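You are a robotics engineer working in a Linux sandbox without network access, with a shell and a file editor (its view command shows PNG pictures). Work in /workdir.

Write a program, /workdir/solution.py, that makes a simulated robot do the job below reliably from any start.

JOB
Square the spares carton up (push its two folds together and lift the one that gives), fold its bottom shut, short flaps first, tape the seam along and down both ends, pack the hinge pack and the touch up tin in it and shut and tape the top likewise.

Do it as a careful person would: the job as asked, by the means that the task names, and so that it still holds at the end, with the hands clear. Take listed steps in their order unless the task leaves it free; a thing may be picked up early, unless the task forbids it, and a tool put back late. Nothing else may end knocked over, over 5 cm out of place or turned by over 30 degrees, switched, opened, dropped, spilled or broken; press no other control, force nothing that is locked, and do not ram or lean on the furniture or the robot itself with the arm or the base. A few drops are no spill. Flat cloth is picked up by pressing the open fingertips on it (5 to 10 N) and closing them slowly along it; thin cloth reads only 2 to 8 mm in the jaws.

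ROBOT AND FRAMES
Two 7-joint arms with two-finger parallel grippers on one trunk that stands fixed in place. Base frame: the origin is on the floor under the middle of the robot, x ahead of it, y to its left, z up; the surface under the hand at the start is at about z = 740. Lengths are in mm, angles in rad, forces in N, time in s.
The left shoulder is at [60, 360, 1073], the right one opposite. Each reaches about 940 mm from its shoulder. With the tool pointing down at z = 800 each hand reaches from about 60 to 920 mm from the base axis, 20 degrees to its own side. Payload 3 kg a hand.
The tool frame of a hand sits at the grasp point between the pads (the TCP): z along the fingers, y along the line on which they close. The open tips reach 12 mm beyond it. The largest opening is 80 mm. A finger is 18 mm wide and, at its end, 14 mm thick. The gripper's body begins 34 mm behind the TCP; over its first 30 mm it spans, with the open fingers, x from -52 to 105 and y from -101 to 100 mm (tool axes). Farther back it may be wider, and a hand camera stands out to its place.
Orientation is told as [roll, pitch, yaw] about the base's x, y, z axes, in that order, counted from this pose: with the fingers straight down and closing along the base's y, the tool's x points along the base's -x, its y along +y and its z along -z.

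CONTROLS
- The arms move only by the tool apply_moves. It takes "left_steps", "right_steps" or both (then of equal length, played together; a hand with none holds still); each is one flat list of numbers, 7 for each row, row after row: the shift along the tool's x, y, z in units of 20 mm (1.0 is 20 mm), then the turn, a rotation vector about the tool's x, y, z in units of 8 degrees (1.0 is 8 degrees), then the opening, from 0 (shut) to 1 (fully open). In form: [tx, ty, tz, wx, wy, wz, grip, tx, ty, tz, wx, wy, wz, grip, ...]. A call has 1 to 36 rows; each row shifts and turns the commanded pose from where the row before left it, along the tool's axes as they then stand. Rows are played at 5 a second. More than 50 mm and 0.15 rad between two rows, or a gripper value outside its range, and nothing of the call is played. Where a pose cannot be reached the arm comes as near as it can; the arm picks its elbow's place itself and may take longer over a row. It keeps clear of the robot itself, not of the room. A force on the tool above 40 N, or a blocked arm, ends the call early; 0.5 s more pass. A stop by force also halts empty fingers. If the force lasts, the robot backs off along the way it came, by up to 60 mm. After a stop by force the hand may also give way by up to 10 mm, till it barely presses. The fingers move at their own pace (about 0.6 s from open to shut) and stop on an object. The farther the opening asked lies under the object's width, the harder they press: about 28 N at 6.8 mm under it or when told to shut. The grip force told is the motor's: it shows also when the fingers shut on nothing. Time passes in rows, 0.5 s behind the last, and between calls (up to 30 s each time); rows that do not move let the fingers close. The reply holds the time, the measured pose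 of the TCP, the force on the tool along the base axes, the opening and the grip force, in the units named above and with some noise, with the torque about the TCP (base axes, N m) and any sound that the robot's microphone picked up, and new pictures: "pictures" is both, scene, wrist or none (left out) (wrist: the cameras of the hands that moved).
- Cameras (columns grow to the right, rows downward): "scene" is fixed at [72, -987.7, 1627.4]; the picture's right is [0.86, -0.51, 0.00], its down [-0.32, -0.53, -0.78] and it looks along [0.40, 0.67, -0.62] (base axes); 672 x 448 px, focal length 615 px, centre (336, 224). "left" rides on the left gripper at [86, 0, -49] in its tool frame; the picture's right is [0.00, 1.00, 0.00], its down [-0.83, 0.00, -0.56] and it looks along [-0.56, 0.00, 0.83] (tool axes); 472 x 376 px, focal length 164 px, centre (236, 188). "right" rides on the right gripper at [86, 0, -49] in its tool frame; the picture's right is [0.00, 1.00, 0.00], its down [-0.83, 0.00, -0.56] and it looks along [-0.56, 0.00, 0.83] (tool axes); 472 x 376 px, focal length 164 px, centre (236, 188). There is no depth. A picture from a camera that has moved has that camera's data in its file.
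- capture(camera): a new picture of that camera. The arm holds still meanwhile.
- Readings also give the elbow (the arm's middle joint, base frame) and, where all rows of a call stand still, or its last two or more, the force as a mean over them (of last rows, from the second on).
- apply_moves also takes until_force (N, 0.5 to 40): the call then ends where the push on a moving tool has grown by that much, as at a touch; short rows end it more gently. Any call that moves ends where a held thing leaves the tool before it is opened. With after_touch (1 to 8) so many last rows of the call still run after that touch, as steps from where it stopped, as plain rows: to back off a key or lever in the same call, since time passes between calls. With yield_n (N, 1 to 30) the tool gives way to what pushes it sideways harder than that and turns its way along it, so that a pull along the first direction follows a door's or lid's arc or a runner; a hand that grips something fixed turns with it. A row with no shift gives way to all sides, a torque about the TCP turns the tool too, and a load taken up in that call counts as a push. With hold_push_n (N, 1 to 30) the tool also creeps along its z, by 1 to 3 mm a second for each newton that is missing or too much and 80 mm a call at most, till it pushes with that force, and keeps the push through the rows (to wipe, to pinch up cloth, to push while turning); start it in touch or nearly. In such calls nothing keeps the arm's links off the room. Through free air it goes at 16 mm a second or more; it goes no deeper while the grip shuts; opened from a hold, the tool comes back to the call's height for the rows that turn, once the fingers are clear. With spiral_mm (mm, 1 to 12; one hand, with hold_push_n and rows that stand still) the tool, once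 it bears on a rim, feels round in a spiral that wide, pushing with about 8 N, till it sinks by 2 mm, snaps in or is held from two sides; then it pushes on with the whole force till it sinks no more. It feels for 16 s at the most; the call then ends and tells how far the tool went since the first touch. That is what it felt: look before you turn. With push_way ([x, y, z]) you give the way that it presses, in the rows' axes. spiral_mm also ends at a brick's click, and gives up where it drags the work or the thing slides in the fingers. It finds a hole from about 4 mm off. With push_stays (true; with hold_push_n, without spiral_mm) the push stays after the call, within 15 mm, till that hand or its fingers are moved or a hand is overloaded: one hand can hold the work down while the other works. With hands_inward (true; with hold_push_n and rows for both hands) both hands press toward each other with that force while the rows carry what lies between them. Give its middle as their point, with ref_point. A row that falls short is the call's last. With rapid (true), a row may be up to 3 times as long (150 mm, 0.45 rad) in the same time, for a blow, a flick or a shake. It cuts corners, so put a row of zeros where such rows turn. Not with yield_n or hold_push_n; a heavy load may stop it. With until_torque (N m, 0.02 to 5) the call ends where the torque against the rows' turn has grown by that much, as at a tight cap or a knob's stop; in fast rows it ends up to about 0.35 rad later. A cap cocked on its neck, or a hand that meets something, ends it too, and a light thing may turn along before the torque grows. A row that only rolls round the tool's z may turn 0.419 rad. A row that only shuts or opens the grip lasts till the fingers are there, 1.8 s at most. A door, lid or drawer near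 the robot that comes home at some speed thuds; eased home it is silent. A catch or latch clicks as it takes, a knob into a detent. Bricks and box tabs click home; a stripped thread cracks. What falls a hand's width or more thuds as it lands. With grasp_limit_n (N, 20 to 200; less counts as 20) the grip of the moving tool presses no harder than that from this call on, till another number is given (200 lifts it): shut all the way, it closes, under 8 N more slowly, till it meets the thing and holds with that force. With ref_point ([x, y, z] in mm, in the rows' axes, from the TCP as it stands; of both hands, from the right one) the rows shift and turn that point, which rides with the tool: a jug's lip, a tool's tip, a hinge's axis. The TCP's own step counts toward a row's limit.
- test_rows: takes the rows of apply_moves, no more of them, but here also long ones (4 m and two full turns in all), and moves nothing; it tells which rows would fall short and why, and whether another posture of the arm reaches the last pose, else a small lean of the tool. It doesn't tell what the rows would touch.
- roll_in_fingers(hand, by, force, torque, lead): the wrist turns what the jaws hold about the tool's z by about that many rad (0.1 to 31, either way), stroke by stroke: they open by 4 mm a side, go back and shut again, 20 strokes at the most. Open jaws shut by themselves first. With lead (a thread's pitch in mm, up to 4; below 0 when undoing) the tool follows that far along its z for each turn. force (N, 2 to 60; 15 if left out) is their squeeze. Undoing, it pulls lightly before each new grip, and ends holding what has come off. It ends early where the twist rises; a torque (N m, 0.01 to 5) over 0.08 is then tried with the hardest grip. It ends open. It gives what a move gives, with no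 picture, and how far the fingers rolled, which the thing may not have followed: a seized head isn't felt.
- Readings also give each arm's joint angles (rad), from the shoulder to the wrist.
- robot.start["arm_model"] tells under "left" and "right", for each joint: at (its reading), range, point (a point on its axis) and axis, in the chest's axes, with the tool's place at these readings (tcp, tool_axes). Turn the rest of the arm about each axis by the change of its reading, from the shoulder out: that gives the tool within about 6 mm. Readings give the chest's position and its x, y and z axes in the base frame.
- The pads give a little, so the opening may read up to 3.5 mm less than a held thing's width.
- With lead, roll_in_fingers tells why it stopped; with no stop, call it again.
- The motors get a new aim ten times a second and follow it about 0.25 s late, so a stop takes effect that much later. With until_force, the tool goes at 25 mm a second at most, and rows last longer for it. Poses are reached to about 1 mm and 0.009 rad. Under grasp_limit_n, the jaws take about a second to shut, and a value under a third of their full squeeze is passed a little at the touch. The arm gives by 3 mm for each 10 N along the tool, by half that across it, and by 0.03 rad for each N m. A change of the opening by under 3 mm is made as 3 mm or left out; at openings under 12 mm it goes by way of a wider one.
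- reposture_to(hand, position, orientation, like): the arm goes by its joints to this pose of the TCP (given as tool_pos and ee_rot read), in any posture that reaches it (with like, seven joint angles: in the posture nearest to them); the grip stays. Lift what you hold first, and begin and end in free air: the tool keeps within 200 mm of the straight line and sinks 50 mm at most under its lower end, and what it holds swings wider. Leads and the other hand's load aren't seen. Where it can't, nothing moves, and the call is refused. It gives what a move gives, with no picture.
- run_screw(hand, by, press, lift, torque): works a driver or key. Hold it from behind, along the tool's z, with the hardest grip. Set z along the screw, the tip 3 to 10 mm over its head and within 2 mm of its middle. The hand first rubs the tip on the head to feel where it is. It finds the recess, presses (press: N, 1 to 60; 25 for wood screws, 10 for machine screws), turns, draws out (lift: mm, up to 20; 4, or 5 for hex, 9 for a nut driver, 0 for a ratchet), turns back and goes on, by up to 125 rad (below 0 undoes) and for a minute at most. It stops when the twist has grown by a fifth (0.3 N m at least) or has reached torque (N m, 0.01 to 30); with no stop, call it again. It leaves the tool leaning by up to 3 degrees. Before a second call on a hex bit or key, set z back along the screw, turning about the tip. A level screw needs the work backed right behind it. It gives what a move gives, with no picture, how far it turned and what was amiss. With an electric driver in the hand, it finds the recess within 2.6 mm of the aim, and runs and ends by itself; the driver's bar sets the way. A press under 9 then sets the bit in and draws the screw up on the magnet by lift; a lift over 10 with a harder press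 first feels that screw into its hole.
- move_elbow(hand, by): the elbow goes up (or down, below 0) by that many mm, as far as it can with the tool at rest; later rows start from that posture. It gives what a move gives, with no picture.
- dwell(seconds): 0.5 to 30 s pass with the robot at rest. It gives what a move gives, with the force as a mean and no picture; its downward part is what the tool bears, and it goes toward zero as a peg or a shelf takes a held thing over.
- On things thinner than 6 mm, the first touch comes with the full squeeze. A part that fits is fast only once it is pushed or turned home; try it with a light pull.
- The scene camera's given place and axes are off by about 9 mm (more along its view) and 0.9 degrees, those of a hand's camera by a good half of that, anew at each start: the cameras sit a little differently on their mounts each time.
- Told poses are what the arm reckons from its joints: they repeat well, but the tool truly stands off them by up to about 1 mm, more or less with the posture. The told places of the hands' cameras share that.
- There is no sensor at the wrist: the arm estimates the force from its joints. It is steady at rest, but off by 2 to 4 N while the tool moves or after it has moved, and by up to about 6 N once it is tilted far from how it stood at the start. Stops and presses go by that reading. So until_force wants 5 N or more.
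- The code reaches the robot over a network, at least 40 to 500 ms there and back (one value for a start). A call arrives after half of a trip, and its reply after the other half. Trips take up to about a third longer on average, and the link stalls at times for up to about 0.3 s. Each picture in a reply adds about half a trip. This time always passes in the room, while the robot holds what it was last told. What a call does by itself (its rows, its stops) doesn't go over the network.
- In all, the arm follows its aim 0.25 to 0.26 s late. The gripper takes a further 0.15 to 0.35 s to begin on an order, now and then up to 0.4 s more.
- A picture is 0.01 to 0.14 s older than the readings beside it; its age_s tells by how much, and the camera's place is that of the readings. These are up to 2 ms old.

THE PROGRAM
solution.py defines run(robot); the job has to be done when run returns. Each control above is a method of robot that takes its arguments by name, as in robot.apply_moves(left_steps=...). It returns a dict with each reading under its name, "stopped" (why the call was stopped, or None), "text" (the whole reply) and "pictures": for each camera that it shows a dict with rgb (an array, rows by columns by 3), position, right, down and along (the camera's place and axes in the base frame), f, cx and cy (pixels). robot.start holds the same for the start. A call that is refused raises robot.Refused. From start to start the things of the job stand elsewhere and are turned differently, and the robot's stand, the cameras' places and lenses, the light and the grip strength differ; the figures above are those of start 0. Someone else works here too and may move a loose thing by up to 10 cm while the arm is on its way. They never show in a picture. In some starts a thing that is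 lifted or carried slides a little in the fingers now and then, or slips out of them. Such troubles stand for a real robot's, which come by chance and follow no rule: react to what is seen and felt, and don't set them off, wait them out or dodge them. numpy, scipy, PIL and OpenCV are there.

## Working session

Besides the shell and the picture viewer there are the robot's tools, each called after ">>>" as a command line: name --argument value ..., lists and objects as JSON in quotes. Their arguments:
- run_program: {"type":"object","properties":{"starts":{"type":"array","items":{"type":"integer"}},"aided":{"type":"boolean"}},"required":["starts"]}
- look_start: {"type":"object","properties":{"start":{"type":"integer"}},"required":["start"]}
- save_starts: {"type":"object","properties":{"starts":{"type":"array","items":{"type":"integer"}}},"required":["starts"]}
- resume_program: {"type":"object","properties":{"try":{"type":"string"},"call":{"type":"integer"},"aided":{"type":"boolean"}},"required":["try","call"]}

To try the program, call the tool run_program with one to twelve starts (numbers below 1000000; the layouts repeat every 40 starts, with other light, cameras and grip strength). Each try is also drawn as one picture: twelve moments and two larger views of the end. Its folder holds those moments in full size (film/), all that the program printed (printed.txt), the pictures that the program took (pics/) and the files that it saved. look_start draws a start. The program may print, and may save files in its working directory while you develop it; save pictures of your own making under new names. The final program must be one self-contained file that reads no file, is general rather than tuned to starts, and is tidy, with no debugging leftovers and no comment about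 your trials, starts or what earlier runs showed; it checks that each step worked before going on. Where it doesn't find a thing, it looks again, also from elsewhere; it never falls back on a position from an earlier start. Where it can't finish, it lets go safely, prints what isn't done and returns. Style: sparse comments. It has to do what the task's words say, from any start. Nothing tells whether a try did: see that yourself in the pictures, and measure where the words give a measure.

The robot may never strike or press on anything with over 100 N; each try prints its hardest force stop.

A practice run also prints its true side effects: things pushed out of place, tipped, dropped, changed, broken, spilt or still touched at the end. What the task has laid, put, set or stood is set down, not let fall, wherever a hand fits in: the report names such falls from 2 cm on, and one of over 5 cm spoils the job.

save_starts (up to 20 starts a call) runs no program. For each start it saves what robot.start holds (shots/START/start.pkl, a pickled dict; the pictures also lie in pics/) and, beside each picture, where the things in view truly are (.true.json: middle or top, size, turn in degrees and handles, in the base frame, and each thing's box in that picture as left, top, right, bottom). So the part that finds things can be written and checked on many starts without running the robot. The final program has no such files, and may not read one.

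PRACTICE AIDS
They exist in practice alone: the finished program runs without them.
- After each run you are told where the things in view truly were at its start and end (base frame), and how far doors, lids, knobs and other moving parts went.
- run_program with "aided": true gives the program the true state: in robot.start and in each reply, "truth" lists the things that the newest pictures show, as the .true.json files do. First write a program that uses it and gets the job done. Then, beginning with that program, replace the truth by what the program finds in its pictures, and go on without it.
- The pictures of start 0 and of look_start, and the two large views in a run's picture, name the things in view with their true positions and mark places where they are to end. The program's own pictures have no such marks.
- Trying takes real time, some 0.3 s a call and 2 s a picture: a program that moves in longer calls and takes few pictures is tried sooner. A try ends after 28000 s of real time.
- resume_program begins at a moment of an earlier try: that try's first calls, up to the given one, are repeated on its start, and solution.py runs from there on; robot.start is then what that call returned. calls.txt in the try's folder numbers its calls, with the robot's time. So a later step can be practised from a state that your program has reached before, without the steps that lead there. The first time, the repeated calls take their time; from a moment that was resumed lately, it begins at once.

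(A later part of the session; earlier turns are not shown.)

```bash
cd /workdir && cat src/f_job.py
```

```text
# ---------------------------------------------------------------- the job

LEADING_EDGE = (-9, 0, 12)
TRAILING_EDGE = (9, 0, 12)
GENTLE, HARDEST = 20, 200

# Where the roller's axle stands as it presses the tape on, from the middle of the seam.
FAR_END = [(115, 0, up) for up in (-45, -27, -8)]
SEAM = [(ahead, 0, 14) for ahead in (89, 75, 58, 42, 25, 8, -8, -25, -42, -58, -75, -90)]
NEAR_END = [(-115, 0, up) for up in (-4, -24, -41)]


class Worker:
    """Looks for the things, and picks them up and puts them down."""

    SURVEY = ((560, 420, 1080, 0), (520, 180, 1050, 0), (600, 130, 1080, 90), (700, 200, 1020, 160), (650, 380, 1060, 90))
    SECOND_SURVEY = ((520, 480, 1120, 60), (480, 250, 1130, 20), (660, 150, 1110, 70))

    def __init__(self, robot):
        self.arms = Arms(robot)
        self.cameras = {hand: Camera() for hand in HANDS}
        self.carton, self.pack, self.tin, self.gun = Carton(), hinge_pack(), touch_up_tin(), Gun()
        self.site = self.gun_home = self.gun_grasp = self.gun_width = None

    def views(self, **waypoints):
        pictures = self.arms.look_from(**waypoints)
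        return [View(self.cameras[hand], picture, self.arms.solids(hand)) for hand, picture in pictures.items()]

    def look_round(self, poses):
        return [view for x, y, z, yaw in poses for view in self.views(left=(vec(x, y, z), pointing_down(-yaw), 1),
                                                                      right=(vec(x, -y, z), pointing_down(yaw), 1))]

    def survey(self):
        views = self.look_round(self.SURVEY)
        try:
            self.find_things(views)
        except Trouble:
            self.find_things(views + self.look_round(self.SECOND_SURVEY))

    def find_things(self, views):
        """Also learns how the cameras sit on their mounts, from the known sizes of the things."""
        mounts = []
        for camera in self.cameras.values():
            vars(camera).update(vars(Camera()))
            learn_tint(camera, [view for view in views if view.camera is camera])
            mounts += [(camera, name, spread) for name, spread in Camera.SPREAD.items()]
        carton = self.carton
        vars(carton).update(next(Plan(views).likely_places(carton)))
        if fit([carton], pose_figures(carton) + mounts, views)[0] < FOUND:
            raise Trouble("the flat carton was not found")
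        as_found = slots_show(carton, views)
        carton.yaw += 180
        if slots_show(carton, views) < as_found:
            carton.yaw -= 180
        fit([carton], pose_figures(carton) + mounts, views)
        things = [carton, self.pack, self.tin, self.gun]
        for thing in things[1:]:
            if locate(thing, views) < FOUND:
                raise Trouble(f"the {thing.name} was not found")
        fit(things, [figure for thing in things for figure in pose_figures(thing)] + mounts, views, (3, 2, 2))
        self.site = Site(views, carton, self.gun, (self.pack, self.tin))

    def free_hands(self):
        return HANDS[:1] if self.arms.holding("right") else HANDS

    def see_carton(self, guesses, **others):
        height = max(corners[:, 2].max() for _, corners in self.carton.solids()) - TABLE
        above = self.carton.at(z=240 + 0.45 * height)
        for aside, apart, yaw in ((vec(0, 0, 0), 125, 0), (vec(-70, 0, 30), 170, 30), (vec(20, 0, 60), 230, -20)):
            poses = {hand: (within_reach(hand, above + aside + side * apart * Y), pointing_down(side * (yaw - 90)), 1)
                     for hand, side in zip(self.free_hands(), (1, -1))}
            if locate(self.carton, self.views(**poses), guesses, **others) >= FOUND:
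                return
        raise Trouble("the carton was not found")

    def resting(self, hand):
        side = 1 if hand == "left" else -1
        return self.site.bench + vec(-35, 300 * side, 320), pointing_down(-90 * side), 1

    def search(self, hand, thing):
        """Looks from high up, then over the whole table, for a thing that may lie in any way."""
        side = 1 if hand == "left" else -1
        guesses = [{"rest": rest, "z": z} for rest in thing.rests for z in (0, 2 * Carton.CARD)]
        above = within_reach(hand, vec(thing.x, thing.y, TABLE + 270))
        self.arms.move(**{free: [self.resting(free)] for free in self.free_hands()})
        views = [view for yaw in (-90, 0) for view in self.views(**{hand: (above, pointing_down(side * yaw), 1)})]
        if locate(thing, views, guesses) < FOUND and locate(thing, self.look_round(self.SURVEY), guesses) < FOUND:
            raise Trouble(f"the {thing.name} was not found")

    def hover(self, hand, thing, grasp):
        """Follows the thing till it is seen to lie under the hand; grasp() gives the pose to take it in."""
        for turn in (0, 25, -25, 0):
            point, axes = grasp()
            quality = locate(thing, self.views(**{hand: (point + 130 * Z, axes @ rot(Z, turn), 1)}))
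            moved = np.linalg.norm(grasp()[0] - point)
            if quality >= FOUND and moved < 12:
                return grasp()
            if moved > 120:
                break
        raise Trouble(f"the {thing.name} is not where it was")

    def has_moved(self, hand, thing, waypoint):
        seen, views = copy.copy(thing), self.views(**{hand: waypoint})
        in_place = fit([seen], pose_figures(seen), views, (4, 2, 2))[0]
        return locate(seen, views) > in_place + 0.2 and np.linalg.norm(seen.at() - thing.at()) > 10

    def grasp_yaw(self, thing):
        if thing is self.pack or thing.rest != "base":
            return wrap(thing.yaw - 20, 180) - 70
        return self.site.best_yaw(thing, self.pack)

    def grasp_of(self, thing):
        axes, (_, length, height) = pointing_down(self.grasp_yaw(thing)), thing.size()
        distance, outward = from_shoulder("left", thing.at())
        nearer = np.clip((distance - REACH - 50) / 2, 0, length / 2 - 28) * (outward @ axes[:, 0])
        point = thing.at(z=min(height, 52 if thing.rest == "base" else 44)) + (6 * (thing is self.pack) - nearer) * axes[:, 0]
        return point, leaning_out("left", point, axes)

    def pick(self, thing):
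        """Lifts the pack or the tin with the left hand; returns the hand's pose about the thing's foot, at yaw zero."""
        arms = self.arms
        point, axes = self.grasp_of(thing)
        overhead = within_reach("left", vec(*point[:2], arms.aim["left"][0][2]))
        arms.move(left=[(overhead, axes, 1)], right=[self.resting("right")])
        point, axes = self.hover("left", thing, lambda: self.grasp_of(thing))
        arms.move(left=[(point + up * Z, axes, 1) for up in (130, 40)], step=25)
        if not arms.move(left=[(point, axes, 1)], step=5, until_force=14):
            raise Trouble(f"something is in the way of the {thing.name}")
        arms.grip("left", 0, grasp_limit_n=GENTLE)
        if abs(arms.width("left") - thing.size()[0]) > 4 or self.has_moved("left", thing, arms.aim["left"]):
            raise Trouble(f"the {thing.name} sits badly in the hand")
        arms.shift(left=15 * Z, step=4)
        return placed(0, -self.grasp_yaw(thing), (point - thing.at(), axes, 0))

    def set_aside(self, thing):
        arms = self.arms
        hold = self.pick(thing)
        place, yaw = self.site.waiting_place(thing, self.pack if thing is self.tin else self.tin, hold)
        arms.shift(left=55 * Z, step=15)
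        arms.move(left=[placed(place + up * Z, yaw, hold) for up in (70, 15)], step=20)
        arms.shift(left=-15 * Z, step=2, until_force=6)
        arms.grip("left", 1)
        arms.shift(left=40 * Z, step=20)
        thing.x, thing.y, thing.z, thing.yaw = place[0], place[1], 0, yaw + 90
        self.hover("left", thing, lambda: self.grasp_of(thing))

    def gun_raised(self, gun, share, up=0.0, opening=0.0):
        """Turns the gun toward upright on its nose, which would droop in the fingers if lifted flat."""
        turn = Gun.attitude(gun.heading() * (1 - share) - 25 * share, 25 * share, 60 * share)
        distance, outward = from_shoulder("right", gun.at())
        nearer = max(0, distance + 145 - REACH) * min(1, 2 * share)
        nose = gun.at(*Gun.ROLLER[:2], up + 12 * np.hypot(*turn[2, :2])) - nearer * outward
        return nose + turn @ (self.gun_grasp - Gun.ROLLER * (1, 1, 0)), turn @ DOWN, opening

    def gun_carried(self, gun):
        point, axes, opening = self.gun_raised(gun, 1, 30)
        return vec(self.site.bench[0], *point[1:]), axes, opening

    def hover_over_gun(self):
        self.hover("right", self.gun, lambda: (self.gun.at(90, 0, 45), pointing_down(self.gun.heading())))

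    def take_gun(self, gun):
        arms = self.arms
        arms.move(right=[(self.resting("right")[0], pointing_down(45), 1)])
        self.hover_over_gun()
        self.gun_grasp = vec(60, 0, 28)
        if self.has_moved("right", gun, self.gun_raised(gun, 0, 55, 1)):
            raise Trouble("the tape gun is not where it was")
        if not arms.move(right=[self.gun_raised(gun, 0, 0, 0.6)], step=5, until_force=14):
            raise Trouble("something is in the way of the tape gun")
        arms.grip("right", 0, grasp_limit_n=HARDEST)
        self.gun_grasp = rot(Z, -gun.yaw) @ (arms.pose("right")[0] - gun.at()) * (1, 0, 1)
        self.gun_width = arms.width("right")
        if abs(self.gun_width - 22) > 3:
            arms.grip("right", 0.6)
            raise Trouble("the tape gun sits badly in the hand")
        self.gun_home = self.gun_home or copy.copy(gun)
        arms.move(right=[self.gun_raised(gun, share) for share in np.linspace(0.07, 1, 14)])
        arms.move(right=[self.gun_raised(gun, 1, 25), self.gun_carried(gun)], step=15)

    def gun_has_slid(self):
        """The handle's butt shows in the hand's camera only once the gun has slid far forward in the fingers."""
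        view, = self.views(right=self.arms.aim["right"])
        point, axes = self.arms.pose("right")
        fan = np.array([[(back, aside * back, 13) for aside in np.linspace(-0.2, 0.2, 5)] for back in range(96)])
        blue = sample(view.colours["blue"], view.project(point + fan @ axes.T)).max(1) > 0.5
        butt = np.flatnonzero(blue).max(initial=0)
        if 10 < butt < 88:
            self.gun_grasp[0] = Gun.BUTT + butt
        return 10 < butt < 88

    def put_gun_back(self, gun):
        arms, home = self.arms, self.gun_home
        arms.move(right=[self.gun_carried(home)], step=25)
        self.gun_has_slid()
        arms.move(right=[self.gun_raised(home, 1, 25)], step=25)
        arms.move(right=[self.gun_raised(home, share, 1) for share in np.linspace(1, 0, 15) ** 1.5], step=10)
        arms.grip("right", 0.6)
        arms.shift(right=70 * Z, step=25)
        vars(gun).update(vars(home))
        self.hover_over_gun()
        if np.linalg.norm(gun.at(100) - home.at(100)) < 30 and abs(wrap(gun.yaw - home.yaw)) < 18:
            self.gun_home = None
        arms.move(right=[self.resting("right")])

    def gun_lies_ready(self):
        gun, home = self.gun, self.gun_home or self.gun
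        astray = np.linalg.norm(gun.at(*Gun.ROLL) - home.at(*Gun.ROLL))
        return gun.rest == "base" and astray < 90 and abs(wrap(gun.yaw - home.yaw)) < 75

    def retrieve_gun(self, gun):
        """Drags a fallen gun back to its place and rolls it up to a quarter turn toward its side plate."""
        arms, home = self.arms, self.gun_home or gun
        corners = np.concatenate([corners for _, corners in gun.parts()]) - Gun.ROLL
        start = vec(*gun.at(*gun.rests[gun.rest] @ Gun.ROLL)[:2], gun.heading(), *Gun.LEANS[gun.rest])
        finish = vec(*home.at(130, 55)[:2], -30, *Gun.TIPPED[gun.rest])

        def handle(dragged, rolled, back=0, opening=0):
            x, y, *angles = start + (finish - start) * (dragged, dragged, dragged ** 2, rolled, rolled)
            turn = Gun.attitude(*angles)
            point = vec(x, y, TABLE - min(corners @ turn[2])) + turn @ (vec(30, 0, 29) - Gun.ROLL)
            return tip_at(point, turn @ rot(X, -start[4]) @ rot(Y, -max(start[3], 0)) @ DOWN, opening, back * Z)

        arms.move(right=[(self.resting("right")[0], pointing_down(45), 1), handle(0, 0, 180, 0.7)])
        if not arms.move(right=[handle(0, 0, 0, 0.7)], step=5, until_force=14):
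            raise Trouble("something is in the way of the tape gun")
        arms.grip("right", 0, grasp_limit_n=HARDEST)
        shares = np.linspace(0, 1, 16)
        arms.move(right=[handle(share, 0, 2) for share in shares] + [handle(1, share) for share in shares], step=15)
        arms.grip("right", 1)
        arms.move(right=[handle(1, 1, 60, 1)], step=8)
        arms.shift(right=170 * Z)
        gun.x, gun.y = finish[:2]
        self.search("right", gun)


class Job(Worker):
    def __init__(self, robot):
        super().__init__(robot)
        self.waiting = [self.pack, self.tin]
        self.stuck = {"bottom": set(), "top": set()}

    def slide_flat(self):
        """Presses on the flat carton and slides it toward where it can be squared."""
        carton = self.carton
        turn = wrap(-90 - carton.yaw)
        shift = (self.site.pivot if abs(turn) > 8 else self.site.squaring) - carton.at()
        turn = np.clip(turn, -70, 70) if np.linalg.norm(shift) < 30 else 0

        def pressing(hand, share, height, out=95):
            yaw = (share - 0.5) * turn + 180 * (hand == "right")
            return placed(carton.at(z=height) + share * shift, yaw, (out * Y, inward(0), 0.6))

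        able = [hand for hand in HANDS if np.allclose(within_reach(hand, pressing(hand, 0, 0)[0]), pressing(hand, 0, 0)[0])]
        hands, out = (HANDS, 95) if len(able) == 2 else (["left" if carton.y > 0 else "right"], 0)

        def go(stages, step):
            self.arms.move(**{hand: [pressing(hand, *stage, out) if hand in hands else self.resting(hand) for stage in stages]
                              for hand in HANDS}, step=step)

        go([(0, 100), (0, 40)], 40)
        go([(0, 20)], 5)
        go([(share, 20) for share in np.linspace(0.1, 1, 10)], 8)
        go([(1, 60)], 15)
        carton.x, carton.y, carton.yaw = carton.x + shift[0], carton.y + shift[1], carton.yaw + turn

    def square(self):
        """Pushes the folds together, lifts the right one and takes it past upright, as the card springs back."""
        arms, carton = self.arms, self.carton
        origin, yaw = carton.at(-100 - 70 * cos(carton.corner)), carton.yaw + 90

        def folds(*stages):
            return {"left": [placed(origin, yaw, tip_at(left, inward(tilt), 0.3, LEADING_EDGE))
                             for left, tilt, _ in stages],
                    "right": [placed(origin, yaw, tip_at(right, rot(Z, 180) @ inward(8), 0.3, LEADING_EDGE))
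                              for _, _, right in stages]}

        def flat(squeeze, left_up=0, right_up=0):
            return vec(0, -squeeze, 3 + left_up), 8, vec(0, squeeze - 340, 9 + right_up)

        def opened(corner, gap=0, up=0):
            tilt, squeeze = np.clip(corner - 50, 8, 32), np.interp(corner, (22, 35, 50), (6, 3, 2)) - gap
< truncated lines 283-434 >
... wrap(self.carton.yaw, 180)
        missed = []

        def roller(point, pitch, outward=0 * Z, press=0.0):
            """A load on the roller pries the fingers apart and turns the gun in them; the wrist makes up for that."""
            gun = rot(Y, pitch) @ rot(X, 90)
            arm = gun @ (Gun.ROLLER - self.gun_grasp)
            pried = np.interp(arms.width("right") - self.gun_width, (0.1, 0.3, 4), (0, 1.8, 12))
            pried *= np.sign(np.cross(arm, outward)[1])
            return placed(top, yaw, (point - outward * press - arm, rot(Y, -pried) @ gun @ DOWN, 0))

        def lay(spots, pitch, outward, press, more):
            """Rolls to and fro, pressing harder, wherever no tape is heard to come off the roll."""
            for spot in spots:
                for attempt in range(5):
                    points = [spot + by * np.cross(outward, Y) for by in ((-6, 6, 0) if attempt else (0,))]
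                    arms.move(right=[roller(point, pitch, outward, press + more * attempt) for point in points], step=5)
                    if "rip" in arms.heard or spot in stuck:
                        stuck.add(spot)
                        break
                else:
                    missed.append(spot)
                if len(missed) > 1:
                    arms.move(right=[roller(spot + 8 * outward, pitch)], step=5, turn=3)
                    raise Trouble("it does not take")
                arms.heard.clear()

        def feel_length():
            """Sets the roller down on the top, to learn how far the gun has crept out of the fingers."""
            for up in (22, 18, 14, 10):
                arms.move(right=[roller((89, 0, up), 86)] * 2, step=4)
                if (arms.pose("right")[0] - arms.aim["right"][0])[2] > 3.5:
                    break
            self.gun_grasp += X * (roller((89, 0, 12.5), 86)[0] - arms.pose("right")[0])[2]

        def on_flaps(up, opening=1.0):
            return placed(top, yaw, tip_at(vec(-75, 0, up), rot(Z, 90) @ inward(30), opening, TRAILING_EDGE))

        def on_side(up, ahead=-20, aside=55):
            return placed(top, yaw, tip_at(vec(ahead, aside, up), inward(35), 1, TRAILING_EDGE))

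        arms.move(left=[on_flaps(80)])
        arms.move(left=[on_flaps(-3)], step=6)
        arms.move(left=[on_flaps(-7, 0.6)], step=2)
        arms.heard.clear()
        arms.move(right=[roller((115, -190, TABLE + 45 - top[2]), 40), roller((120, -130, 40), 60),
                         roller((135, 0, 40), 100)], step=30)
        if self.gun_has_slid():
            raise Trouble("the gun has slid in the fingers")
        arms.move(right=[roller((128, 0, -45), 100)], step=30)
        lay(FAR_END, 100, X, 9, 2)
        arms.move(right=[roller(FAR_END[-1], 100)], step=5, turn=3)
        arms.move(right=[roller((121, 0, 8), 100), roller((118, 0, 28), 92), roller((89, 0, 28), 86)], step=10)
        feel_length()
        lay(SEAM[:5], 86, Z, 4, 1.5)
        arms.shift(right=6 * Z, step=3)
        arms.move(left=[on_flaps(60, 0.6)], step=10)
        arms.move(left=[on_side(90, -130, 160), on_side(40)])
        arms.move(left=[on_side(-7)], step=6)
        arms.shift(right=-6 * Z, step=3)
        lay(SEAM[5:], 84, Z, 4, 1.5)
        arms.move(right=[roller((-95, 0, 19), 80), roller((-120, 0, 17), 50), roller((-121, 0, -4), 20)], step=12)
        lay(NEAR_END, 20, -X, 3, 1.5)
        for pitch in (30, *range(48, 65, 3)):
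            arms.move(right=[roller((-115, 0, -37), pitch, -X, 2)], step=6)
            if "snap" in arms.heard:
                break
        arms.move(right=[roller((-145, 0, -37), 47)], step=15)

    def lay_on_end(self):
        """Holds the carton between the hands by its long walls and rolls it away from the robot."""
        arms, carton = self.arms, self.carton
        askew = wrap(carton.yaw, 180)
        start = carton.middle() + rot(Z, askew) @ vec(-40, 0, 27)
        finish = self.site.bench + vec(35, 0, 144)

        def sides(*stages):
            return {hand: [placed(start + (finish - start) * roll / 90 + up * Z, askew * (1 - roll / 90),
                                  tip_at(side * out * Y, rot(Y, roll) @ rot(Z, 90 - 90 * side) @ inward(90), 0.8, (0, 0, 12)))
                           for roll, out, up in stages] for hand, side in zip(HANDS, (1, -1))}

        arms.opposed(start, askew, [(vec(0, 135, 80), inward(30), 0.8)])
        arms.move(**sides((0, 100, 0), (0, 80, 0)))
        arms.move(**sides((0, 68, 0)), step=3)
        arms.move(**sides(*[(roll, 68, 10 + 144 * (sin(roll) + cos(roll) - 1)) for roll in range(0, 91, 5)]), step=12)
        arms.move(**sides((90, 68, 0), (90, 80, 0)), step=3)
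        arms.move(**sides((90, 130, 20)))
        arms.opposed(finish, 0, [(vec(0, 180, 120), inward(30), 0.8)])
        carton.rest, carton.yaw = "end", 0
        carton.x, carton.y, _ = finish - 27 * X

    def stand_on_bottom(self):
        self.tip_up(self.carton.at(-98, 0, 205.25), 207)
        self.carton.rest = "bottom"

    def long_flap_push(self, angle, radius, tilt, edge, side):
        point = vec(0, 71.75, 4) + rot(X, angle) @ vec(0, 2 * side, radius)
        return tip_at(point, inward(tilt), 0.8, edge)

    def spread_long_flaps(self):
        origin, yaw = self.rim()[0], wrap(self.carton.yaw, 180)
        self.arms.opposed(origin, yaw, [tip_at(vec(0, out, up), inward(20), 0.8, TRAILING_EDGE)
                                        for out, up in ((100, 115), (58, 104), (58, 49))], step=20)
        self.arms.opposed(origin, yaw, [self.long_flap_push(-angle, 50, 20, TRAILING_EDGE, -1) for angle in range(10, 71, 10)], step=5)
        self.arms.opposed(origin, yaw, [tip_at(vec(0, 100, 95), inward(10), 0.8, TRAILING_EDGE)], step=8)
        self.carton.top_long = -33

    def put_in(self, thing):
        """Lowers it into the free half of the carton, as deep as the hand fits between the flaps."""
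        arms, carton = self.arms, self.carton
        below = self.pick(thing)[0][2]
        far_half = thing is self.tin and self.pack.x < carton.x
        askew = wrap(carton.yaw, 180)
        outward = rot(Z, askew) @ (X if far_half else -X)
        yaw = askew if far_half else askew - 179.5

        def over(out, up):
            return carton.at(z=up) + out * outward, pointing_down(yaw), 0

        arms.shift(left=170 * Z, step=25)
        halfway = (arms.aim["left"][0] + over(37, 185 + below)[0]) / 2, pointing_down((self.grasp_yaw(thing) + yaw) / 2), 0
        arms.move(left=[halfway, over(37, 185 + below), over(37, 125)], step=25)
        arms.move(left=[over(37, 112), over(46, 106), over(46, 80)], step=6)
        arms.shift(left=-8 * Z, step=2)
        arms.grip("left", 0.85)
        arms.shift(left=130 * Z, step=15)
        thing.x, thing.y, thing.z, thing.yaw = *over(48, 0)[0][:2], 2 * Carton.CARD, yaw + 90
        if locate(thing, self.views(left=arms.aim["left"])) < FAINT:
            raise Trouble(f"the {thing.name} is not seen in the carton")

    def raise_long_flaps(self):
        origin, yaw = self.rim()[0], wrap(self.carton.yaw, 180)

        def finger(out, up, tilt):
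            return tip_at(vec(0, out, up), inward(tilt), 0.8, LEADING_EDGE)

        self.arms.opposed(origin, yaw, [finger(135, 105, 5), finger(135, 54, 5)], step=20)
        self.arms.opposed(origin, yaw, [finger(90, 54, 10), finger(70, 52, 15), finger(66, 52, 20)], step=6)
        self.arms.opposed(origin, yaw, [finger(95, 54, 20), finger(110, 100, 10)], step=10)
        self.carton.top_long = -6

    def drag(self, end, place, yaw):
        """Pinches the near (-1) or far (1) short flap and slides the open carton to this place and yaw."""
        arms, carton = self.arms, self.carton
        start, askew = self.rim()[0], wrap(carton.yaw, 180)
        shift, turn = (place - start) * (1, 1, 0), yaw - askew

        def flap(share, up, opening):
            return placed(start + shift * share, askew + turn * share, (vec(101.75 * end, 0, up), inward(0), opening))

        arms.move(left=[flap(0, 130, 0.6)], right=[self.resting("right")])
        arms.move(left=[flap(0, 54, 0.6)], step=20)
        arms.grip("left", 0, grasp_limit_n=GENTLE)
        arms.move(left=[flap(share, 57, 0) for share in np.linspace(0, 1, 31)], step=15)
        arms.move(left=[flap(1, 54, 0)])
        arms.grip("left", 0.5)
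        arms.shift(left=70 * Z)
        carton.x, carton.y, carton.yaw = place[0], place[1], carton.yaw + turn

    def turn_seam_across(self):
        self.drag(1, self.site.bench, 90)

    def slide_carton(self, y):
        self.drag(-1, vec(self.site.bench[0], y, TABLE), 0)

    # -------- the order of work

    def look(self, before):
        """Fits the carton as the last step should have left it, else as it was before or one roll further."""
        carton = self.carton
        figures = {"corner": 10} if carton.corner > 5 and not carton.taped else {}
        upper = {"top": "bottom", "bottom": "top"}.get(carton.rest)
        if upper and upper not in carton.taped:
            figures.update({upper + "_short": 10, upper + "_long": 20, "long_skew": 10})
        rolled = [{"rest": rest} for last, rest in itertools.pairwise(carton.rests) if last == before["rest"]]
        self.see_carton([before, *rolled], **figures)

    def squaring_step(self):
        carton = self.carton
        if carton.corner >= Carton.SQUARED:
            return self.stand_on_top_flaps,
        if carton.corner >= Carton.FLAT:
            return self.square,
        for thing in self.waiting[::-1]:
            if self.site.in_the_way(thing) or Site.far_off(thing):
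                return self.set_aside, thing
        ready = abs(wrap(carton.yaw + 90)) < 4 and np.linalg.norm(carton.at() - self.site.squaring) < 14
        return (self.square if ready else self.slide_flat),

    def packing_step(self):
        carton, thing = self.carton, self.waiting[0]
        ahead, aside, _ = thing.at() - carton.at()
        clear = np.clip(thing.y - 240 * np.sign(aside), self.site.bench[1] - 150, self.site.bench[1] + 120)
        if abs(ahead) < 215 and abs(aside) < 220 and abs(clear - carton.y) > 20:
            return self.slide_carton, round(clear, -1)
        if Site.far_off(thing):
            return self.set_aside, thing
        return (self.spread_long_flaps,) if carton.top_long > -20 else (self.put_in, thing)

    def closing_step(self, end):
        carton = self.carton
        short, long = getattr(carton, end + "_short"), getattr(carton, end + "_long")
        across = abs(wrap(carton.yaw, 180)) > 45
        if long < 20 and not across:
            if np.linalg.norm(carton.at() - self.site.bench) > 40:
                return self.slide_carton, self.site.bench[1]
            return (self.raise_long_flaps if long < -16 else self.turn_seam_across),
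        if long < 20:
            return (self.fold_short_flaps if short < 25 else self.fold_long_flaps), end
        if across and end not in carton.creased:
            return self.crease_long_flaps, end
        if abs(wrap(carton.yaw, 180)) > 5 or abs(carton.y - self.site.bench[1]) > 30:
            return self.turn_seam_ahead,
        return self.tape, end

    def carton_step(self):
        carton = self.carton
        if carton.rest == "side":
            return self.squaring_step()
        if "bottom" not in carton.taped:
            return self.closing_step("bottom")
        if carton.rest == "top":
            return (self.lay_on_end if abs(carton.y - self.site.bench[1]) < 60 else self.turn_seam_ahead),
        if carton.rest == "end":
            return self.stand_on_bottom,
        if self.waiting:
            return self.packing_step()
        return () if "top" in carton.taped else self.closing_step("top")

    def fetching_step(self):
        carton, gun = self.carton, self.gun
        if self.gun_lies_ready():
            return self.take_gun, gun
        crowded = carton.gap_to(gun.at(30)) < 135 and carton.y < self.site.bench[1] + 80
        return (self.make_room,) if crowded else (self.retrieve_gun, gun)

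    def next_step(self):
        """The step that the state last seen calls for, and what it acts on."""
        step, armed = self.carton_step(), self.arms.holding("right")
        if self.tape in step:
            return step if armed else self.fetching_step()
        if self.gun_home:
            return (self.put_gun_back, self.gun) if armed else self.fetching_step()
        return step

    def recover(self, trouble, thing=None):
        arms, hand = self.arms, "right" if thing is self.gun else "left"
        last_held = arms.pose(hand)[0] if arms.aim[hand][2] == 0 and not arms.holding(hand) else None
        if isinstance(trouble, Blocked):
            with contextlib.suppress(Trouble):
                arms.retrace()
        arms.back_off(self.free_hands())
        if thing and hand in self.free_hands():
            if last_held is not None:
                thing.x, thing.y, _ = last_held
            self.search(hand, thing)

    def do(self):
        self.survey()
        tries = collections.Counter()
        while planned := self.next_step():
            step, *what = planned
            name = step.__name__.replace("_", " ")
            tries[planned, self.carton.taped] += 1
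            if tries[planned, self.carton.taped] > (8 if step == self.slide_flat else 5):
                raise Trouble(f"the step '{name}' does not work")
            before = dict(vars(self.carton))
            self.arms.trail.clear()
            try:
                step(*what)
            except Trouble as trouble:
                print(f"Could not {name}: {trouble}.")
                things = [self.gun] if step == self.tape else [thing for thing in what if isinstance(thing, Thing)]
                with contextlib.suppress(Blocked):
                    self.recover(trouble, *things)
            self.look(before)
            for hand in self.free_hands():
                self.arms.raise_elbow(hand)
            self.waiting = [thing for thing in self.waiting if not self.carton.holds(thing)]

    def left_to_do(self):
        carton = self.carton
        return (["square the carton"] * (carton.corner < Carton.SQUARED)
                + ["shut and tape the bottom"] * ("bottom" not in carton.taped)
                + [f"pack the {thing.name}" for thing in self.waiting]
                + ["shut and tape the top"] * ("top" not in carton.taped)
                + ["put the tape gun back"] * bool(self.gun_home))


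def run(robot):
    job = Job(robot)
    try:
        job.do()
        print("The carton is packed, and shut and taped at both ends.")
    except (Trouble, robot.Refused) as trouble:
        with contextlib.suppress(Trouble, robot.Refused):
            if job.gun_home and job.arms.holding("right"):
                job.put_gun_back(job.gun)
        with contextlib.suppress(Trouble, robot.Refused):
            job.arms.back_off(HANDS)
        print(f"Stopped, as {trouble}. Still to do: {', '.join(job.left_to_do()) or 'nothing'}.")
```

```bash
cd /workdir && sed -n 283,434p src/f_job.py
```

```text
            return (vec(0, -squeeze, 3.5 + up + max(0, 18 * sin(tilt) - 2.5)), tilt,
                    vec(0, squeeze - 200 - 140 * cos(corner), 3.5 + up + 140 * sin(corner)))

        def lift_fold():
            arms.move(**folds(flat(-10, 90, 90), flat(-10, 15, 15)))
            for squeeze in (9.5, 12, 14.5):
                arms.move(**folds(flat(-10), flat(-5)), step=5)
                idle = arms.force("left") - arms.force("right")
                arms.move(**folds(flat(squeeze)), step=2)
                arms.move(**folds(flat(squeeze, 0, 12)), step=3)
                if (arms.force("left") - arms.force("right") - idle)[1] > 14:
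                    return arms.shift(right=vec(0, 2, 24), step=3)
                arms.move(**folds(flat(-10, 0, 15)), step=6)
            raise Trouble("the fold does not lift")

        if carton.corner < Carton.FLAT:
            lift_fold()
            point, axes = arms.pose("left")
            origin[1] = (point + axes @ LEADING_EDGE)[1]
        else:
            arms.move(**folds(opened(carton.corner, 25, 130), opened(carton.corner, 15)), step=25)
        corners = [corner for corner in (22, 26, *range(30, 111, 5), 105, 100, 95, 90) if corner > carton.corner - 3]
        arms.move(**folds(*map(opened, corners)), step=6)
        arms.shift(right=vec(0, -15, 15), step=3)
        arms.shift(left=vec(0, 30, 80), right=vec(0, -60, 20), step=10)
        arms.shift(left=vec(0, 0, 100), right=vec(0, 0, 50))
        carton.corner = 80
        carton.x, carton.y, _ = origin + rot(Z, yaw) @ vec(0, -112, 0)

    def tip_up(self, flap, depth):
        """Pinches the level upper flap at flap and stands the carton up over its far edge, on the bench."""
        arms, carton = self.arms, self.carton
        askew = wrap(carton.yaw, 90)
        ahead = rot(Z, askew) @ X
        edge = carton.at() + ahead * max(((corners - carton.at()) @ ahead).max() for _, corners in carton.solids())
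        level = rot(Y, -90) @ inward(0)
        offset = rot(Z, -askew) @ (flap - edge)

        def rolled(angle):
            pivot = edge + (self.site.bench - depth / 2 * X - edge) * angle / 90 + min(angle, 90 - angle, 6) * Z
            return placed(pivot, askew * (1 - angle / 90), (rot(Y, angle) @ offset, rot(Y, angle) @ level, 0))

        arms.move(left=[(flap + vec(-70, 20, 80), inward(0), 0.7)], right=[self.resting("right")])
        arms.move(left=[placed(flap, askew, (-55 * X, level, 0.7))])
        arms.shift(left=55 * ahead, step=14)
        arms.grip("left", 0, grasp_limit_n=GENTLE)
        arms.move(left=[rolled(angle) for angle in range(5, 91, 5)])
        arms.grip("left", 0.5)
        arms.shift(left=60 * Z)
        carton.x, carton.y, _ = self.site.bench
        carton.yaw -= askew

    def stand_on_top_flaps(self):
        carton = self.carton
        self.tip_up(carton.at(70 * cos(carton.corner), -102, 5.25 + 140 * sin(carton.corner)), 145)
        carton.rest = "top"

    def rim(self):
        """The middle of the upper short creases, and the turn that takes the base's y along the seam."""
        return self.carton.middle() + Carton.SHORT_HINGE * Z, wrap(self.carton.yaw + 90, 180)

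    def fold_short_flaps(self, end):
        def finger(out, up, tilt=77):
            return tip_at(vec(0, out, up), inward(tilt), 0.6, TRAILING_EDGE)

        def folding(angle, radius):
            return finger(101.75 - radius * sin(angle) + 2 * cos(angle), radius * cos(angle) + 2 * sin(angle))

        arms, rim = self.arms, self.rim()
        arms.opposed(*rim, [finger(150, 120, 20), finger(125, 45)])
        arms.opposed(*rim, [folding(*stage) for stage in ((-8, 42), (10, 42), (30, 42), (50, 40), (70, 38), (90, 36))], step=6)
        arms.opposed(*rim, [finger(66, 20), finger(72, 50), finger(125, 60)], step=10)
        arms.opposed(*rim, [finger(150, 120, 20)])
        vars(self.carton).update({"corner": 89, end + "_short": 45})

    def fold_long_flaps(self, end):
        """One finger of each hand holds a short flap down while the other draws a long flap in over it."""
        def inner(out, up, roll=0, opening=1.0, tilt=77, aside=0):
            return tip_at(vec(aside, out, up), inward(tilt) @ rot(Z, roll), opening, (9, -40 * opening - 14, 12))

        arms, rim = self.arms, self.rim()
        arms.opposed(*rim, [inner(150, 120, tilt=20), inner(125, 55, aside=8)])
        arms.opposed(*rim, [inner(77, 45, aside=8), inner(77, 30), inner(70, 14), inner(67, -2), inner(67, -2, 20)], step=6)
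        closing = np.linspace(1, 0.2, 21)
        arms.opposed(*rim, [inner(67, -2, np.interp(o, (0.6, 0.75, 0.9, 1), (45, 42, 35, 20)), o) for o in closing], step=1.5)
        arms.opposed(*rim, [inner(67, -2, 45, o) for o in np.linspace(0.25, 0.8, 9)], step=1.5)
        arms.opposed(*rim, [inner(67, 20, 45, 0.8), inner(125, 25, 45, 0.8)], step=7)
        arms.opposed(*rim, [inner(150, 120, tilt=20, aside=-50)])
        vars(self.carton).update({"corner": 90, end + "_short": 88, end + "_long": 33, "long_skew": 0})

    def crease_long_flaps(self, end):
        def outer(out, aside, up, roll, tilt=77):
            return tip_at(vec(aside, out, up), inward(tilt) @ rot(Z, roll), 1, (9, 40, 12))

        arms, rim = self.arms, self.rim()
        arms.opposed(*rim, [outer(150, 48, 120, 0, 20), outer(125, 48, 75, -25)])
        arms.opposed(*rim, [outer(72, 48, 75, -25)], step=15)
        arms.opposed(*rim, [outer(72, 46, 40, -25), outer(72, 42, 22, -20), outer(72, 40, 4, 0)], step=5)
        arms.opposed(*rim, [outer(72, 40, 80, 0)], step=8)
        arms.opposed(*rim, [outer(150, 40, 120, 0, 20)])
        vars(self.carton).update({end + "_long": 42, "long_skew": 0})
        self.carton.creased += (end,)

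    def turn_seam_ahead(self, aside=0):
        """Turns the carton between the hands till the seam points at the robot, or as far as they reach."""
        arms, carton = self.arms, self.carton
        start, askew = self.rim()[0] - 30 * Z, wrap(carton.yaw, 90)
        finish = vec(*self.site.bench[:2], start[2]) + aside * Y
        reachable = 90 if finish[0] < 600 else 55
        across = abs(wrap(carton.yaw, 180)) > 45
        wall, turn = (100, reachable if finish[1] < 0 else -reachable) if across else (70, 0)

        def ends(*stages):
            return {hand: [placed(start + (finish - start) * min(1, 4 * share), askew + (turn - askew) * share + half_turn,
                                  tip_at(vec(0, wall + gap, up), inward(15), 0.9, LEADING_EDGE)) for share, gap, up in stages]
                    for hand, half_turn in zip(HANDS, (0, 180))}

        arms.move(**ends((0, 35, 110), (0, 20, 0)))
        arms.move(**ends((0, -1, 0), (0, -1, 8)), step=4)
        arms.move(**ends(*[(share, -1, 8) for share in np.linspace(0, 1, 31)]), step=15)
        arms.move(**ends((1, -1, 0), (1, 11, 0)), step=4)
        arms.move(**ends((1, 11, 30)), step=10)
        arms.move(**ends((1, 11, 110), (0.7, 18, 130), (0.35, 30, 150)))
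        carton.x, carton.y, carton.yaw = finish[0], finish[1], 0

    def make_room(self):
        self.turn_seam_ahead(aside=120)

    def tape(self, end):
        arms, carton = self.arms, self.carton
        try:
            self.draw_tape(self.stuck[end])
        except Trouble as trouble:
            if not arms.holding("right"):
                raise
            print(f"The tape was not run to its end: {trouble}.")
        finally:
            if len(self.stuck[end]) >= len(FAR_END + SEAM + NEAR_END) - 1 and NEAR_END[-1] in self.stuck[end]:
                vars(carton).update({end + "_short": 90, end + "_long": 90, "long_skew": 0})
                carton.taped += (end,)
        self.gun_has_slid()
        point, axes = arms.pose("right")
        roller = point + axes @ DOWN @ (Gun.ROLLER - self.gun_grasp)
        arms.shift(right=(self.rim()[0][2] + 85 - roller[2]) * Z, step=15)
        arms.shift(left=70 * Z, step=10)
        arms.shift(right=vec(460 - arms.aim["right"][0][0], -300, 0))
        self.put_gun_back(self.gun)

    def draw_tape(self, stuck):
        """Runs the tape up the far end, along the seam and down the near end, while the left hand holds the flaps."""
        arms = self.arms
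        top, yaw = self.rim()[0] + 5.75 * Z, wrap(self.carton.yaw, 180)
```

```bash
cd /workdir && cat dev/hook_drop.py && cat src/d_arms.py && tail -30 runs/065_start40/out.txt | cut -c1-250
```

```text
# dev only: lets the gun go at random rows, and fakes one slide
import random as _rnd
_H=dict(left=None,plan=None)
_tr0=_Tr.__getattr__
def _ga(s,name):
    g=_tr0(s,name)
    def f(**kw):
        if name=='apply_moves' and _H['left'] is not None and 'right_steps' in kw and 'left_steps' not in kw and kw['right_steps'][6]==0:
            rows=np.reshape(kw['right_steps'],(-1,7)); moving=np.abs(rows[:,:6]).max()>.01
            if moving and _H['left']<len(rows):
                k=_H['left']+1; _H['left']=None; print('DROP',_who(),k,'of',len(rows))
                kw['right_steps']=[float(v) for v in rows[:k].ravel()]+[0,0,0,0,0,0,.42]*5+[0,0,0,0,0,0,.75]*5+[0]*7*5
                r=dict(g(**kw)); r['stopped']=f'stopped in row {k} (right hand): the held thing left the tool'; r['text']+='\n'+r['stopped']
                return r
            if moving: _H['left']-=len(rows)
        return g(**kw)
    return f
_Tr.__getattr__=_ga
_ns0=Job.next_step
def _ns(self):
    p=_ns0(self)
    if _H['plan'] is None:
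        _rnd.seed(int(self.gun.x*100)); _H['plan']={e:[_rnd.randint(6,24),_rnd.randint(24,50)] for e in (0,1)}
        for e in (0,1): _rnd.shuffle(_H['plan'][e])
        _H['plan'][_rnd.randint(0,1)].insert(0,'slide')
    if p:
        print('STEP',p[0].__name__,self.gun.rest,vec(self.gun.x,self.gun.y,self.gun.yaw))
        todo=_H['plan'].get(len(self.carton.taped))
        if p[0]==self.take_gun and todo:
            k=todo.pop(0)
            if k=='slide': _H['slide']=1
            else: _H['left']=k
    return p
Job.next_step=_ns
_hm0=Job.has_moved
def _hm(self,hand,thing,wp):
    r=_hm0(self,hand,thing,wp)
    if _H.get('slide') and thing is self.gun: self.gun_grasp[0]=_rnd.choice((-25,0,20)); print('SLIDE',self.gun_grasp)
    return r
Job.has_moved=_hm
_sl0=Job.gun_has_slid
def _sl(self):
    _H['slide']=0; r=_sl0(self); print('   slid?',r,self.gun_grasp); return r
Job.gun_has_slid=_sl
class _Cn(collections.Counter):
    def __setitem__(s,k,v): dict.__setitem__(s,k,v-.6 if 'gun' in k[0][0].__name__ else v)
collections=type('c',(),{'Counter':_Cn})
# ---------------------------------------------------------------- moving

SHOULDERS = {"left": vec(60, 360, 1073), "right": vec(60, -360, 1073)}
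REACH, WRIST = 780, 210
ELBOW_UP = [0.3, 0.1, 0.0, 2.0, 0.0, 1.1, -1.2]


def pointing_down(yaw):
    return rot(Z, yaw) @ DOWN


def inward(tilt):
    """A hand on the +y side, its fingers leaning from straight down toward -y, its camera on the outside."""
    return rot(X, -tilt) @ pointing_down(-90)


def tip_at(point, axes, opening, tip=(0, 0, 0)):
    """The waypoint that brings tip, given in the tool's frame, to point."""
    return point - axes @ vec(*tip), axes, opening


def placed(origin, yaw, waypoint):
    point, axes, opening = waypoint
    return origin + rot(Z, yaw) @ point, rot(Z, yaw) @ axes, opening


def from_shoulder(hand, point):
    outward = (point - SHOULDERS[hand]) * (1, 1, 0)
    return np.linalg.norm(outward), outward / np.linalg.norm(outward)


def within_reach(hand, point):
    """The nearest point that a hand which points down gets to."""
    distance, outward = from_shoulder(hand, point)
    return point - outward * max(0, distance - REACH)


def leaning_out(hand, point, axes):
    """Leans the fingers outward as far as it takes to reach the point, mostly about the line on which they close."""
    distance, outward = from_shoulder(hand, point)
    lean = np.interp(distance - REACH, (5, 46, 75, 96, 110), (0, 10, 20, 30, 40))
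    hinge = axes.T @ np.cross(outward, Z)
    favoured = hinge * (1, 4, 0)
    return axes @ Rotation.from_rotvec(lean * favoured / (hinge @ favoured), degrees=True).as_matrix()


class Arms:
    """Moves the hands through waypoints, each a position, the tool's axes and an opening."""

    def __init__(self, robot):
        self.robot, self.reply = robot, robot.start
        self.aim = {hand: (*self.pose(hand), 1.0) for hand in HANDS}
        self.heard, self.trail = [], []

    def pose(self, hand):
        axes = Rotation.from_euler("xyz", self.reply[hand + "_ee_rot"]).as_matrix() @ DOWN
        return vec(*self.reply[hand + "_tool_pos"]), axes

    def force(self, hand):
        return vec(*self.reply[hand + "_wrist_force"])

    def width(self, hand):
        return self.reply[hand + "_gripper_width"]

    def holding(self, hand):
        return self.aim[hand][2] == 0 and self.width(hand) > 1.2 and self.reply[hand + "_grasp_force"] > 5

    def solids(self, hand):
        point, axes = self.pose(hand)
        half = self.width(hand) / 2
        finger = np.r_[block((-12, 12), (half - 5, half + 18), [15]), block((-14, 14), (half + 8, half + 50), [-34])]
        body = block((-30, 26), (-101, 101), (-80, -31))
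        return [corners @ axes.T + point for corners in (finger, finger * (1, -1, 1), body)]

    def rows(self, paths, step, turn):
        aim = dict(self.aim)
        for waypoints in zip(*paths.values()):
            goals = dict(zip(paths, waypoints))
            shift = {hand: goals[hand][0] - aim[hand][0] for hand in goals}
            spin = {hand: Rotation.from_matrix(aim[hand][1].T @ goals[hand][1]).as_rotvec() for hand in goals}
            count = int(max(max(np.linalg.norm(shift[hand]) / step, np.degrees(np.linalg.norm(spin[hand])) / turn)
                            for hand in goals) - 1e-6) + 1
            for _ in range(count):
                row = {}
                for hand, (_, _, opening) in goals.items():
                    point, axes, _ = aim[hand]
                    row[hand] = [*(axes.T @ shift[hand] / count / 20), *(np.degrees(spin[hand]) / count / 8), opening]
                    turned = axes @ Rotation.from_rotvec(spin[hand] / count).as_matrix()
                    aim[hand] = point + shift[hand] / count, turned, opening
                yield row, dict(aim)

    def settle(self, hands):
        self.aim = {**self.aim, **{hand: (*self.pose(hand), self.aim[hand][2]) for hand in hands}}

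    def move(self, left=None, right=None, step=40.0, turn=7.5, slack=12.0, pictures="none", **options):
        """Returns False if it ended at a touch that was asked for. A pose may be missed by slack."""
        paths = {hand: path for hand, path in zip(HANDS, (left, right)) if path}
        rows, restarts = list(self.rows(paths, step, turn)), 0
        while rows:
            steps = {hand + "_steps": [float(value) for row, _ in rows[:36] for value in row[hand]] for hand in paths}
            self.reply = self.robot.apply_moves(**steps, **options, pictures="none" if rows[36:] else pictures)
            text, stop = self.reply["text"], self.reply["stopped"] or ""
            self.heard += re.findall(r"\w+", " ".join(re.findall(r"heard: (.*)", text)))
            ended = [int(row) for row in re.findall(r"(?:stopped in|out of reach.*?) rows? (\d+)", text)]
            played = min(len(rows), 36, *ended)
            self.trail += [self.aim] + [aim for _, aim in rows[:played - 1]]
            self.aim, rows = rows[played - 1][1], rows[played:]
            short = max(np.linalg.norm(self.pose(hand)[0] - self.aim[hand][0]) for hand in paths)
            if stop or ended:
                ahead = [aim for _, aim in rows]
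                ahead = [self.aim] + ahead if stop else ahead[restarts:] or ahead[-1:]
                restarts += 1
                self.settle(HANDS if "force" in stop else [hand for hand in paths if stop or hand + " hand" in text])
                rows = list(self.rows({hand: [aim[hand] for aim in ahead] for hand in paths}, 40, 7.5))
            if any(self.aim[hand][2] == 0 and not self.holding(hand) for hand in HANDS):
                raise Trouble("the hand is empty")
            if "as much as was asked" in stop:
                return False
            if stop and "left the tool" not in stop:
                raise Blocked(stop)
            if restarts > 8 or (ended and not stop and short > slack):
                raise Blocked("a pose is out of reach")
        return True

    def retrace(self):
        """Goes back the way the hands came, which also undoes a grasp."""
        self.move(**{hand: [aim[hand] for aim in self.trail[::-1]] for hand in HANDS}, slack=np.inf)

    def back_off(self, hands):
        """Lets go, draws the fingers back along their length and lifts the hands."""
        paths = {}
        for hand in hands:
            point, axes, opening = self.aim[hand]
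            behind = point - 60 * axes[:, 2] * (point[2] < TABLE + 270)
            above = behind + Z * np.clip(TABLE + 300 - behind[2], 0, 200)
            paths[hand] = [(place, axes, opening or 0.85) for place in (point, point, point, point, behind, above)]
        self.move(**paths, step=15, slack=np.inf)

    def raise_elbow(self, hand):
        """The elbow drifts sideways over long paths, till joints come to their ends."""
        now = self.reply
        if abs(now[hand + "_joint angles"][2]) > 0.6:
            with contextlib.suppress(self.robot.Refused):
                self.reply = self.robot.reposture_to(hand=hand, position=list(now[hand + "_tool_pos"]),
                                                     orientation=list(now[hand + "_ee_rot"]), like=ELBOW_UP)
                self.settle([hand])

    def look_from(self, **waypoints):
        self.move(**{hand: [waypoint] * 2 for hand, waypoint in waypoints.items()}, slack=np.inf, pictures="wrist")
        self.settle(waypoints)
        return {hand: self.reply["pictures"][hand] for hand in waypoints}

    def shift(self, step=40.0, **moves):
        shifts = {hand: moves.pop(hand) for hand in HANDS if hand in moves}
        paths = {hand: [(self.aim[hand][0] + by, *self.aim[hand][1:])] for hand, by in shifts.items()}
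        return self.move(step=step, **paths, **moves)

    def grip(self, hand, opening, **options):
        self.move(**{hand: [(*self.aim[hand][:2], opening)]}, **options)
        if opening:
            self.trail.clear()

    def opposed(self, origin, yaw, path, **options):
        """The left hand follows path about origin, the right hand the same path half a turn round."""
        return self.move(left=[placed(origin, yaw, waypoint) for waypoint in path],
                         right=[placed(origin, yaw + 180, waypoint) for waypoint in path], **options)


   SEE spares carton q0.89 [595.1 -28.2   0.1] {'corner': 90, 'bottom_short': 93, 'bottom_long': 52, 'long_skew': -1} err [ 1.1 -2.2  0.1]
STEP take_gun base [ 633.3 -479.   -30.1]
#128 take_gun:855 t347 R[560 -335 1060] F[-0 1 -0] bbf=51 btf=1 fbf=51 lbf=87 lw=90 rbf=87 
#129 hover:785 t350 R[711 -524 914] F[1 -1 -0] bbf=51 btf=1 fbf=51 lbf=87 lw=90 rbf=87 
   SEE tape gun q0.84 [ 632.5 -478.2  -30.5] {} err [ 0.5 -3.2  0.5]
#130 has_moved:794 t352 R[685 -509 823] F[-0 -1 0] bbf=51 btf=1 fbf=51 lbf=87 lw=90 rbf=87 
   SEE tape gun q0.56 [ 632.  -477.8  -30.5] {} err [ 0.  -2.8  0.5]
#131 take_gun:860 t355 R[684 -508 768] F[1 0 0] bbf=51 btf=1 fbf=51 lbf=87 lw=90 rbf=87 
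#132 take_gun:862 t357 R[684 -508 768] F[0 0 2] w22.1 bbf=51 btf=1 fbf=51 lbf=87 lw=90 rbf=87 in[61 -1 -1] p0 d0 
#133 take_gun:869 t360 R[687 -573 864] F[2 -0 -6] w22.1 bbf=51 btf=1 fbf=51 lbf=87 lw=90 rbf=87 in[62 -1 -0] p-0 d1 
#134 take_gun:870 t362 R[595 -573 894] F[2 -1 -6] w22.1 bbf=51 btf=1 fbf=51 lbf=87 lw=90 rbf=87 in[61 -1 -0] p-0 d0 
#135 see_carton:763 t363 L[595 97 1076] F[-2 -2 -2] bbf=51 btf=1 fbf=51 lbf=87 lw=90 rbf=87 in[61 -0 0] p0 d1 
   SEE spares carton q0.92 [595.  -28.6   0.1] {'corner': 90, 'bottom_short': 93, 'bottom_long': 51, 'long_skew': 1} err [ 1.  -2.6  0.1]
STEP tape base [ 632.5 -478.2  -30.5]
#136 draw_tape:1166 t368 L[522 -29 1003] F[-1 0 1] bbf=51 btf=1 fbf=51 lbf=87 lw=90 rbf=87 in[61 -0 0] p0 d1 
#137 draw_tape:1167 t371 L[521 -30 927] F[1 -1 14] bbf=85 btf=1 fbf=84 lbf=89 lw=90 rbf=89 in[61 -1 -0] p-0 d1 
#138 draw_tape:1168 t372 L[520 -29 924] F[-1 2 16] bbf=90 btf=-2 fbf=90 ftf=4 lbf=90 lw=90 rbf=90 in[61 -1 -0] p-0 d1 
DROP draw_tape:1170 24 of 27
#139 put_gun_back:885 t373 L[520 -29 924] F[-1 1 16] w50.1 R[595 -561 894] F[1 -0 -5] w22.1 bbf=90 btf=-2 fbf=90 ftf=4 lbf=90 lw=90 rbf=90 in[61 -1 -0] p-1 d0 
#140 gun_has_slid:874 t374 L[520 -29 924] F[-0 1 16] w50.1 R[594 -561 894] F[1 0 -5] w22.1 bbf=90 btf=-2 fbf=90 ftf=4 lbf=90 lw=90 rbf=90 in[62 -1 -1] p-0 d0 
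   slid? False [59.6  0.  28. ]
#141 put_gun_back:887 t376 L[520 -29 924] F[-1 1 16] w50.1 R[697 -562 889] F[0 -1 -6] w22.1 bbf=90 btf=-2 fbf=90 ftf=4 lbf=90 lw=90 rbf=90 in[62 -1 -1] p-0 d1 
#142 put_gun_back:888 t380 L[520 -29 924] F[-0 2 16] R[660 -553 770] F[0 -1 -2] w22.1 bbf=90 btf=-2 fbf=90 ftf=4 lbf=90 lw=90 rbf=90 in[60 -1 -2] p0 d1 
#143 put_gun_back:889 t381 L[520 -29 924] F[-0 1 16] w49.9 R[660 -553 769] F[1 -0 -0] bbf=90 btf=-2 fbf=90 ftf=4 lbf=90 lw=90 rbf=90 
#144 put_gun_back:890 t383 L[520 -29 924] F[0 1 16] R[660 -553 839] F[0 0 -1] bbf=90 btf=-2 fbf=90 ftf=4 lbf=90 lw=90 rbf=90 
#145 hover:785 t384 L[520 -29 924] F[-0 1 17] w49.9 R[690 -558 915] F[0 0 -0] bbf=90 btf=-2 fbf=90 ftf=4 lbf=90 lw=90 rbf=90 
   SEE tape gun q0.78 [ 601.2 -544.3   -9.6] {} err [ 0.2 -2.3  0.4]
#146 put_gun_back:895 t388 L[520 -29 924] F[0 1 16] R[559 -335 1061] F[0 -0 -1] bbf=90 btf=-2 fbf=90 ftf=4 lbf=90 lw=90 rbf=90 
#147 back_off:586 t391 L[490 -30 1040] F[-3 -0 -0] R[560 -336 1061] F[1 -1 -0] bbf=51 fbf=51 ftf=1 lbf=87 lw=90 rbf=87 
Stopped, as steps must be a list of 7 to 252 entries. Still to do: shut and tape the bottom, pack the hinge pack, pack the touch up tin, shut and tape the top.
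```

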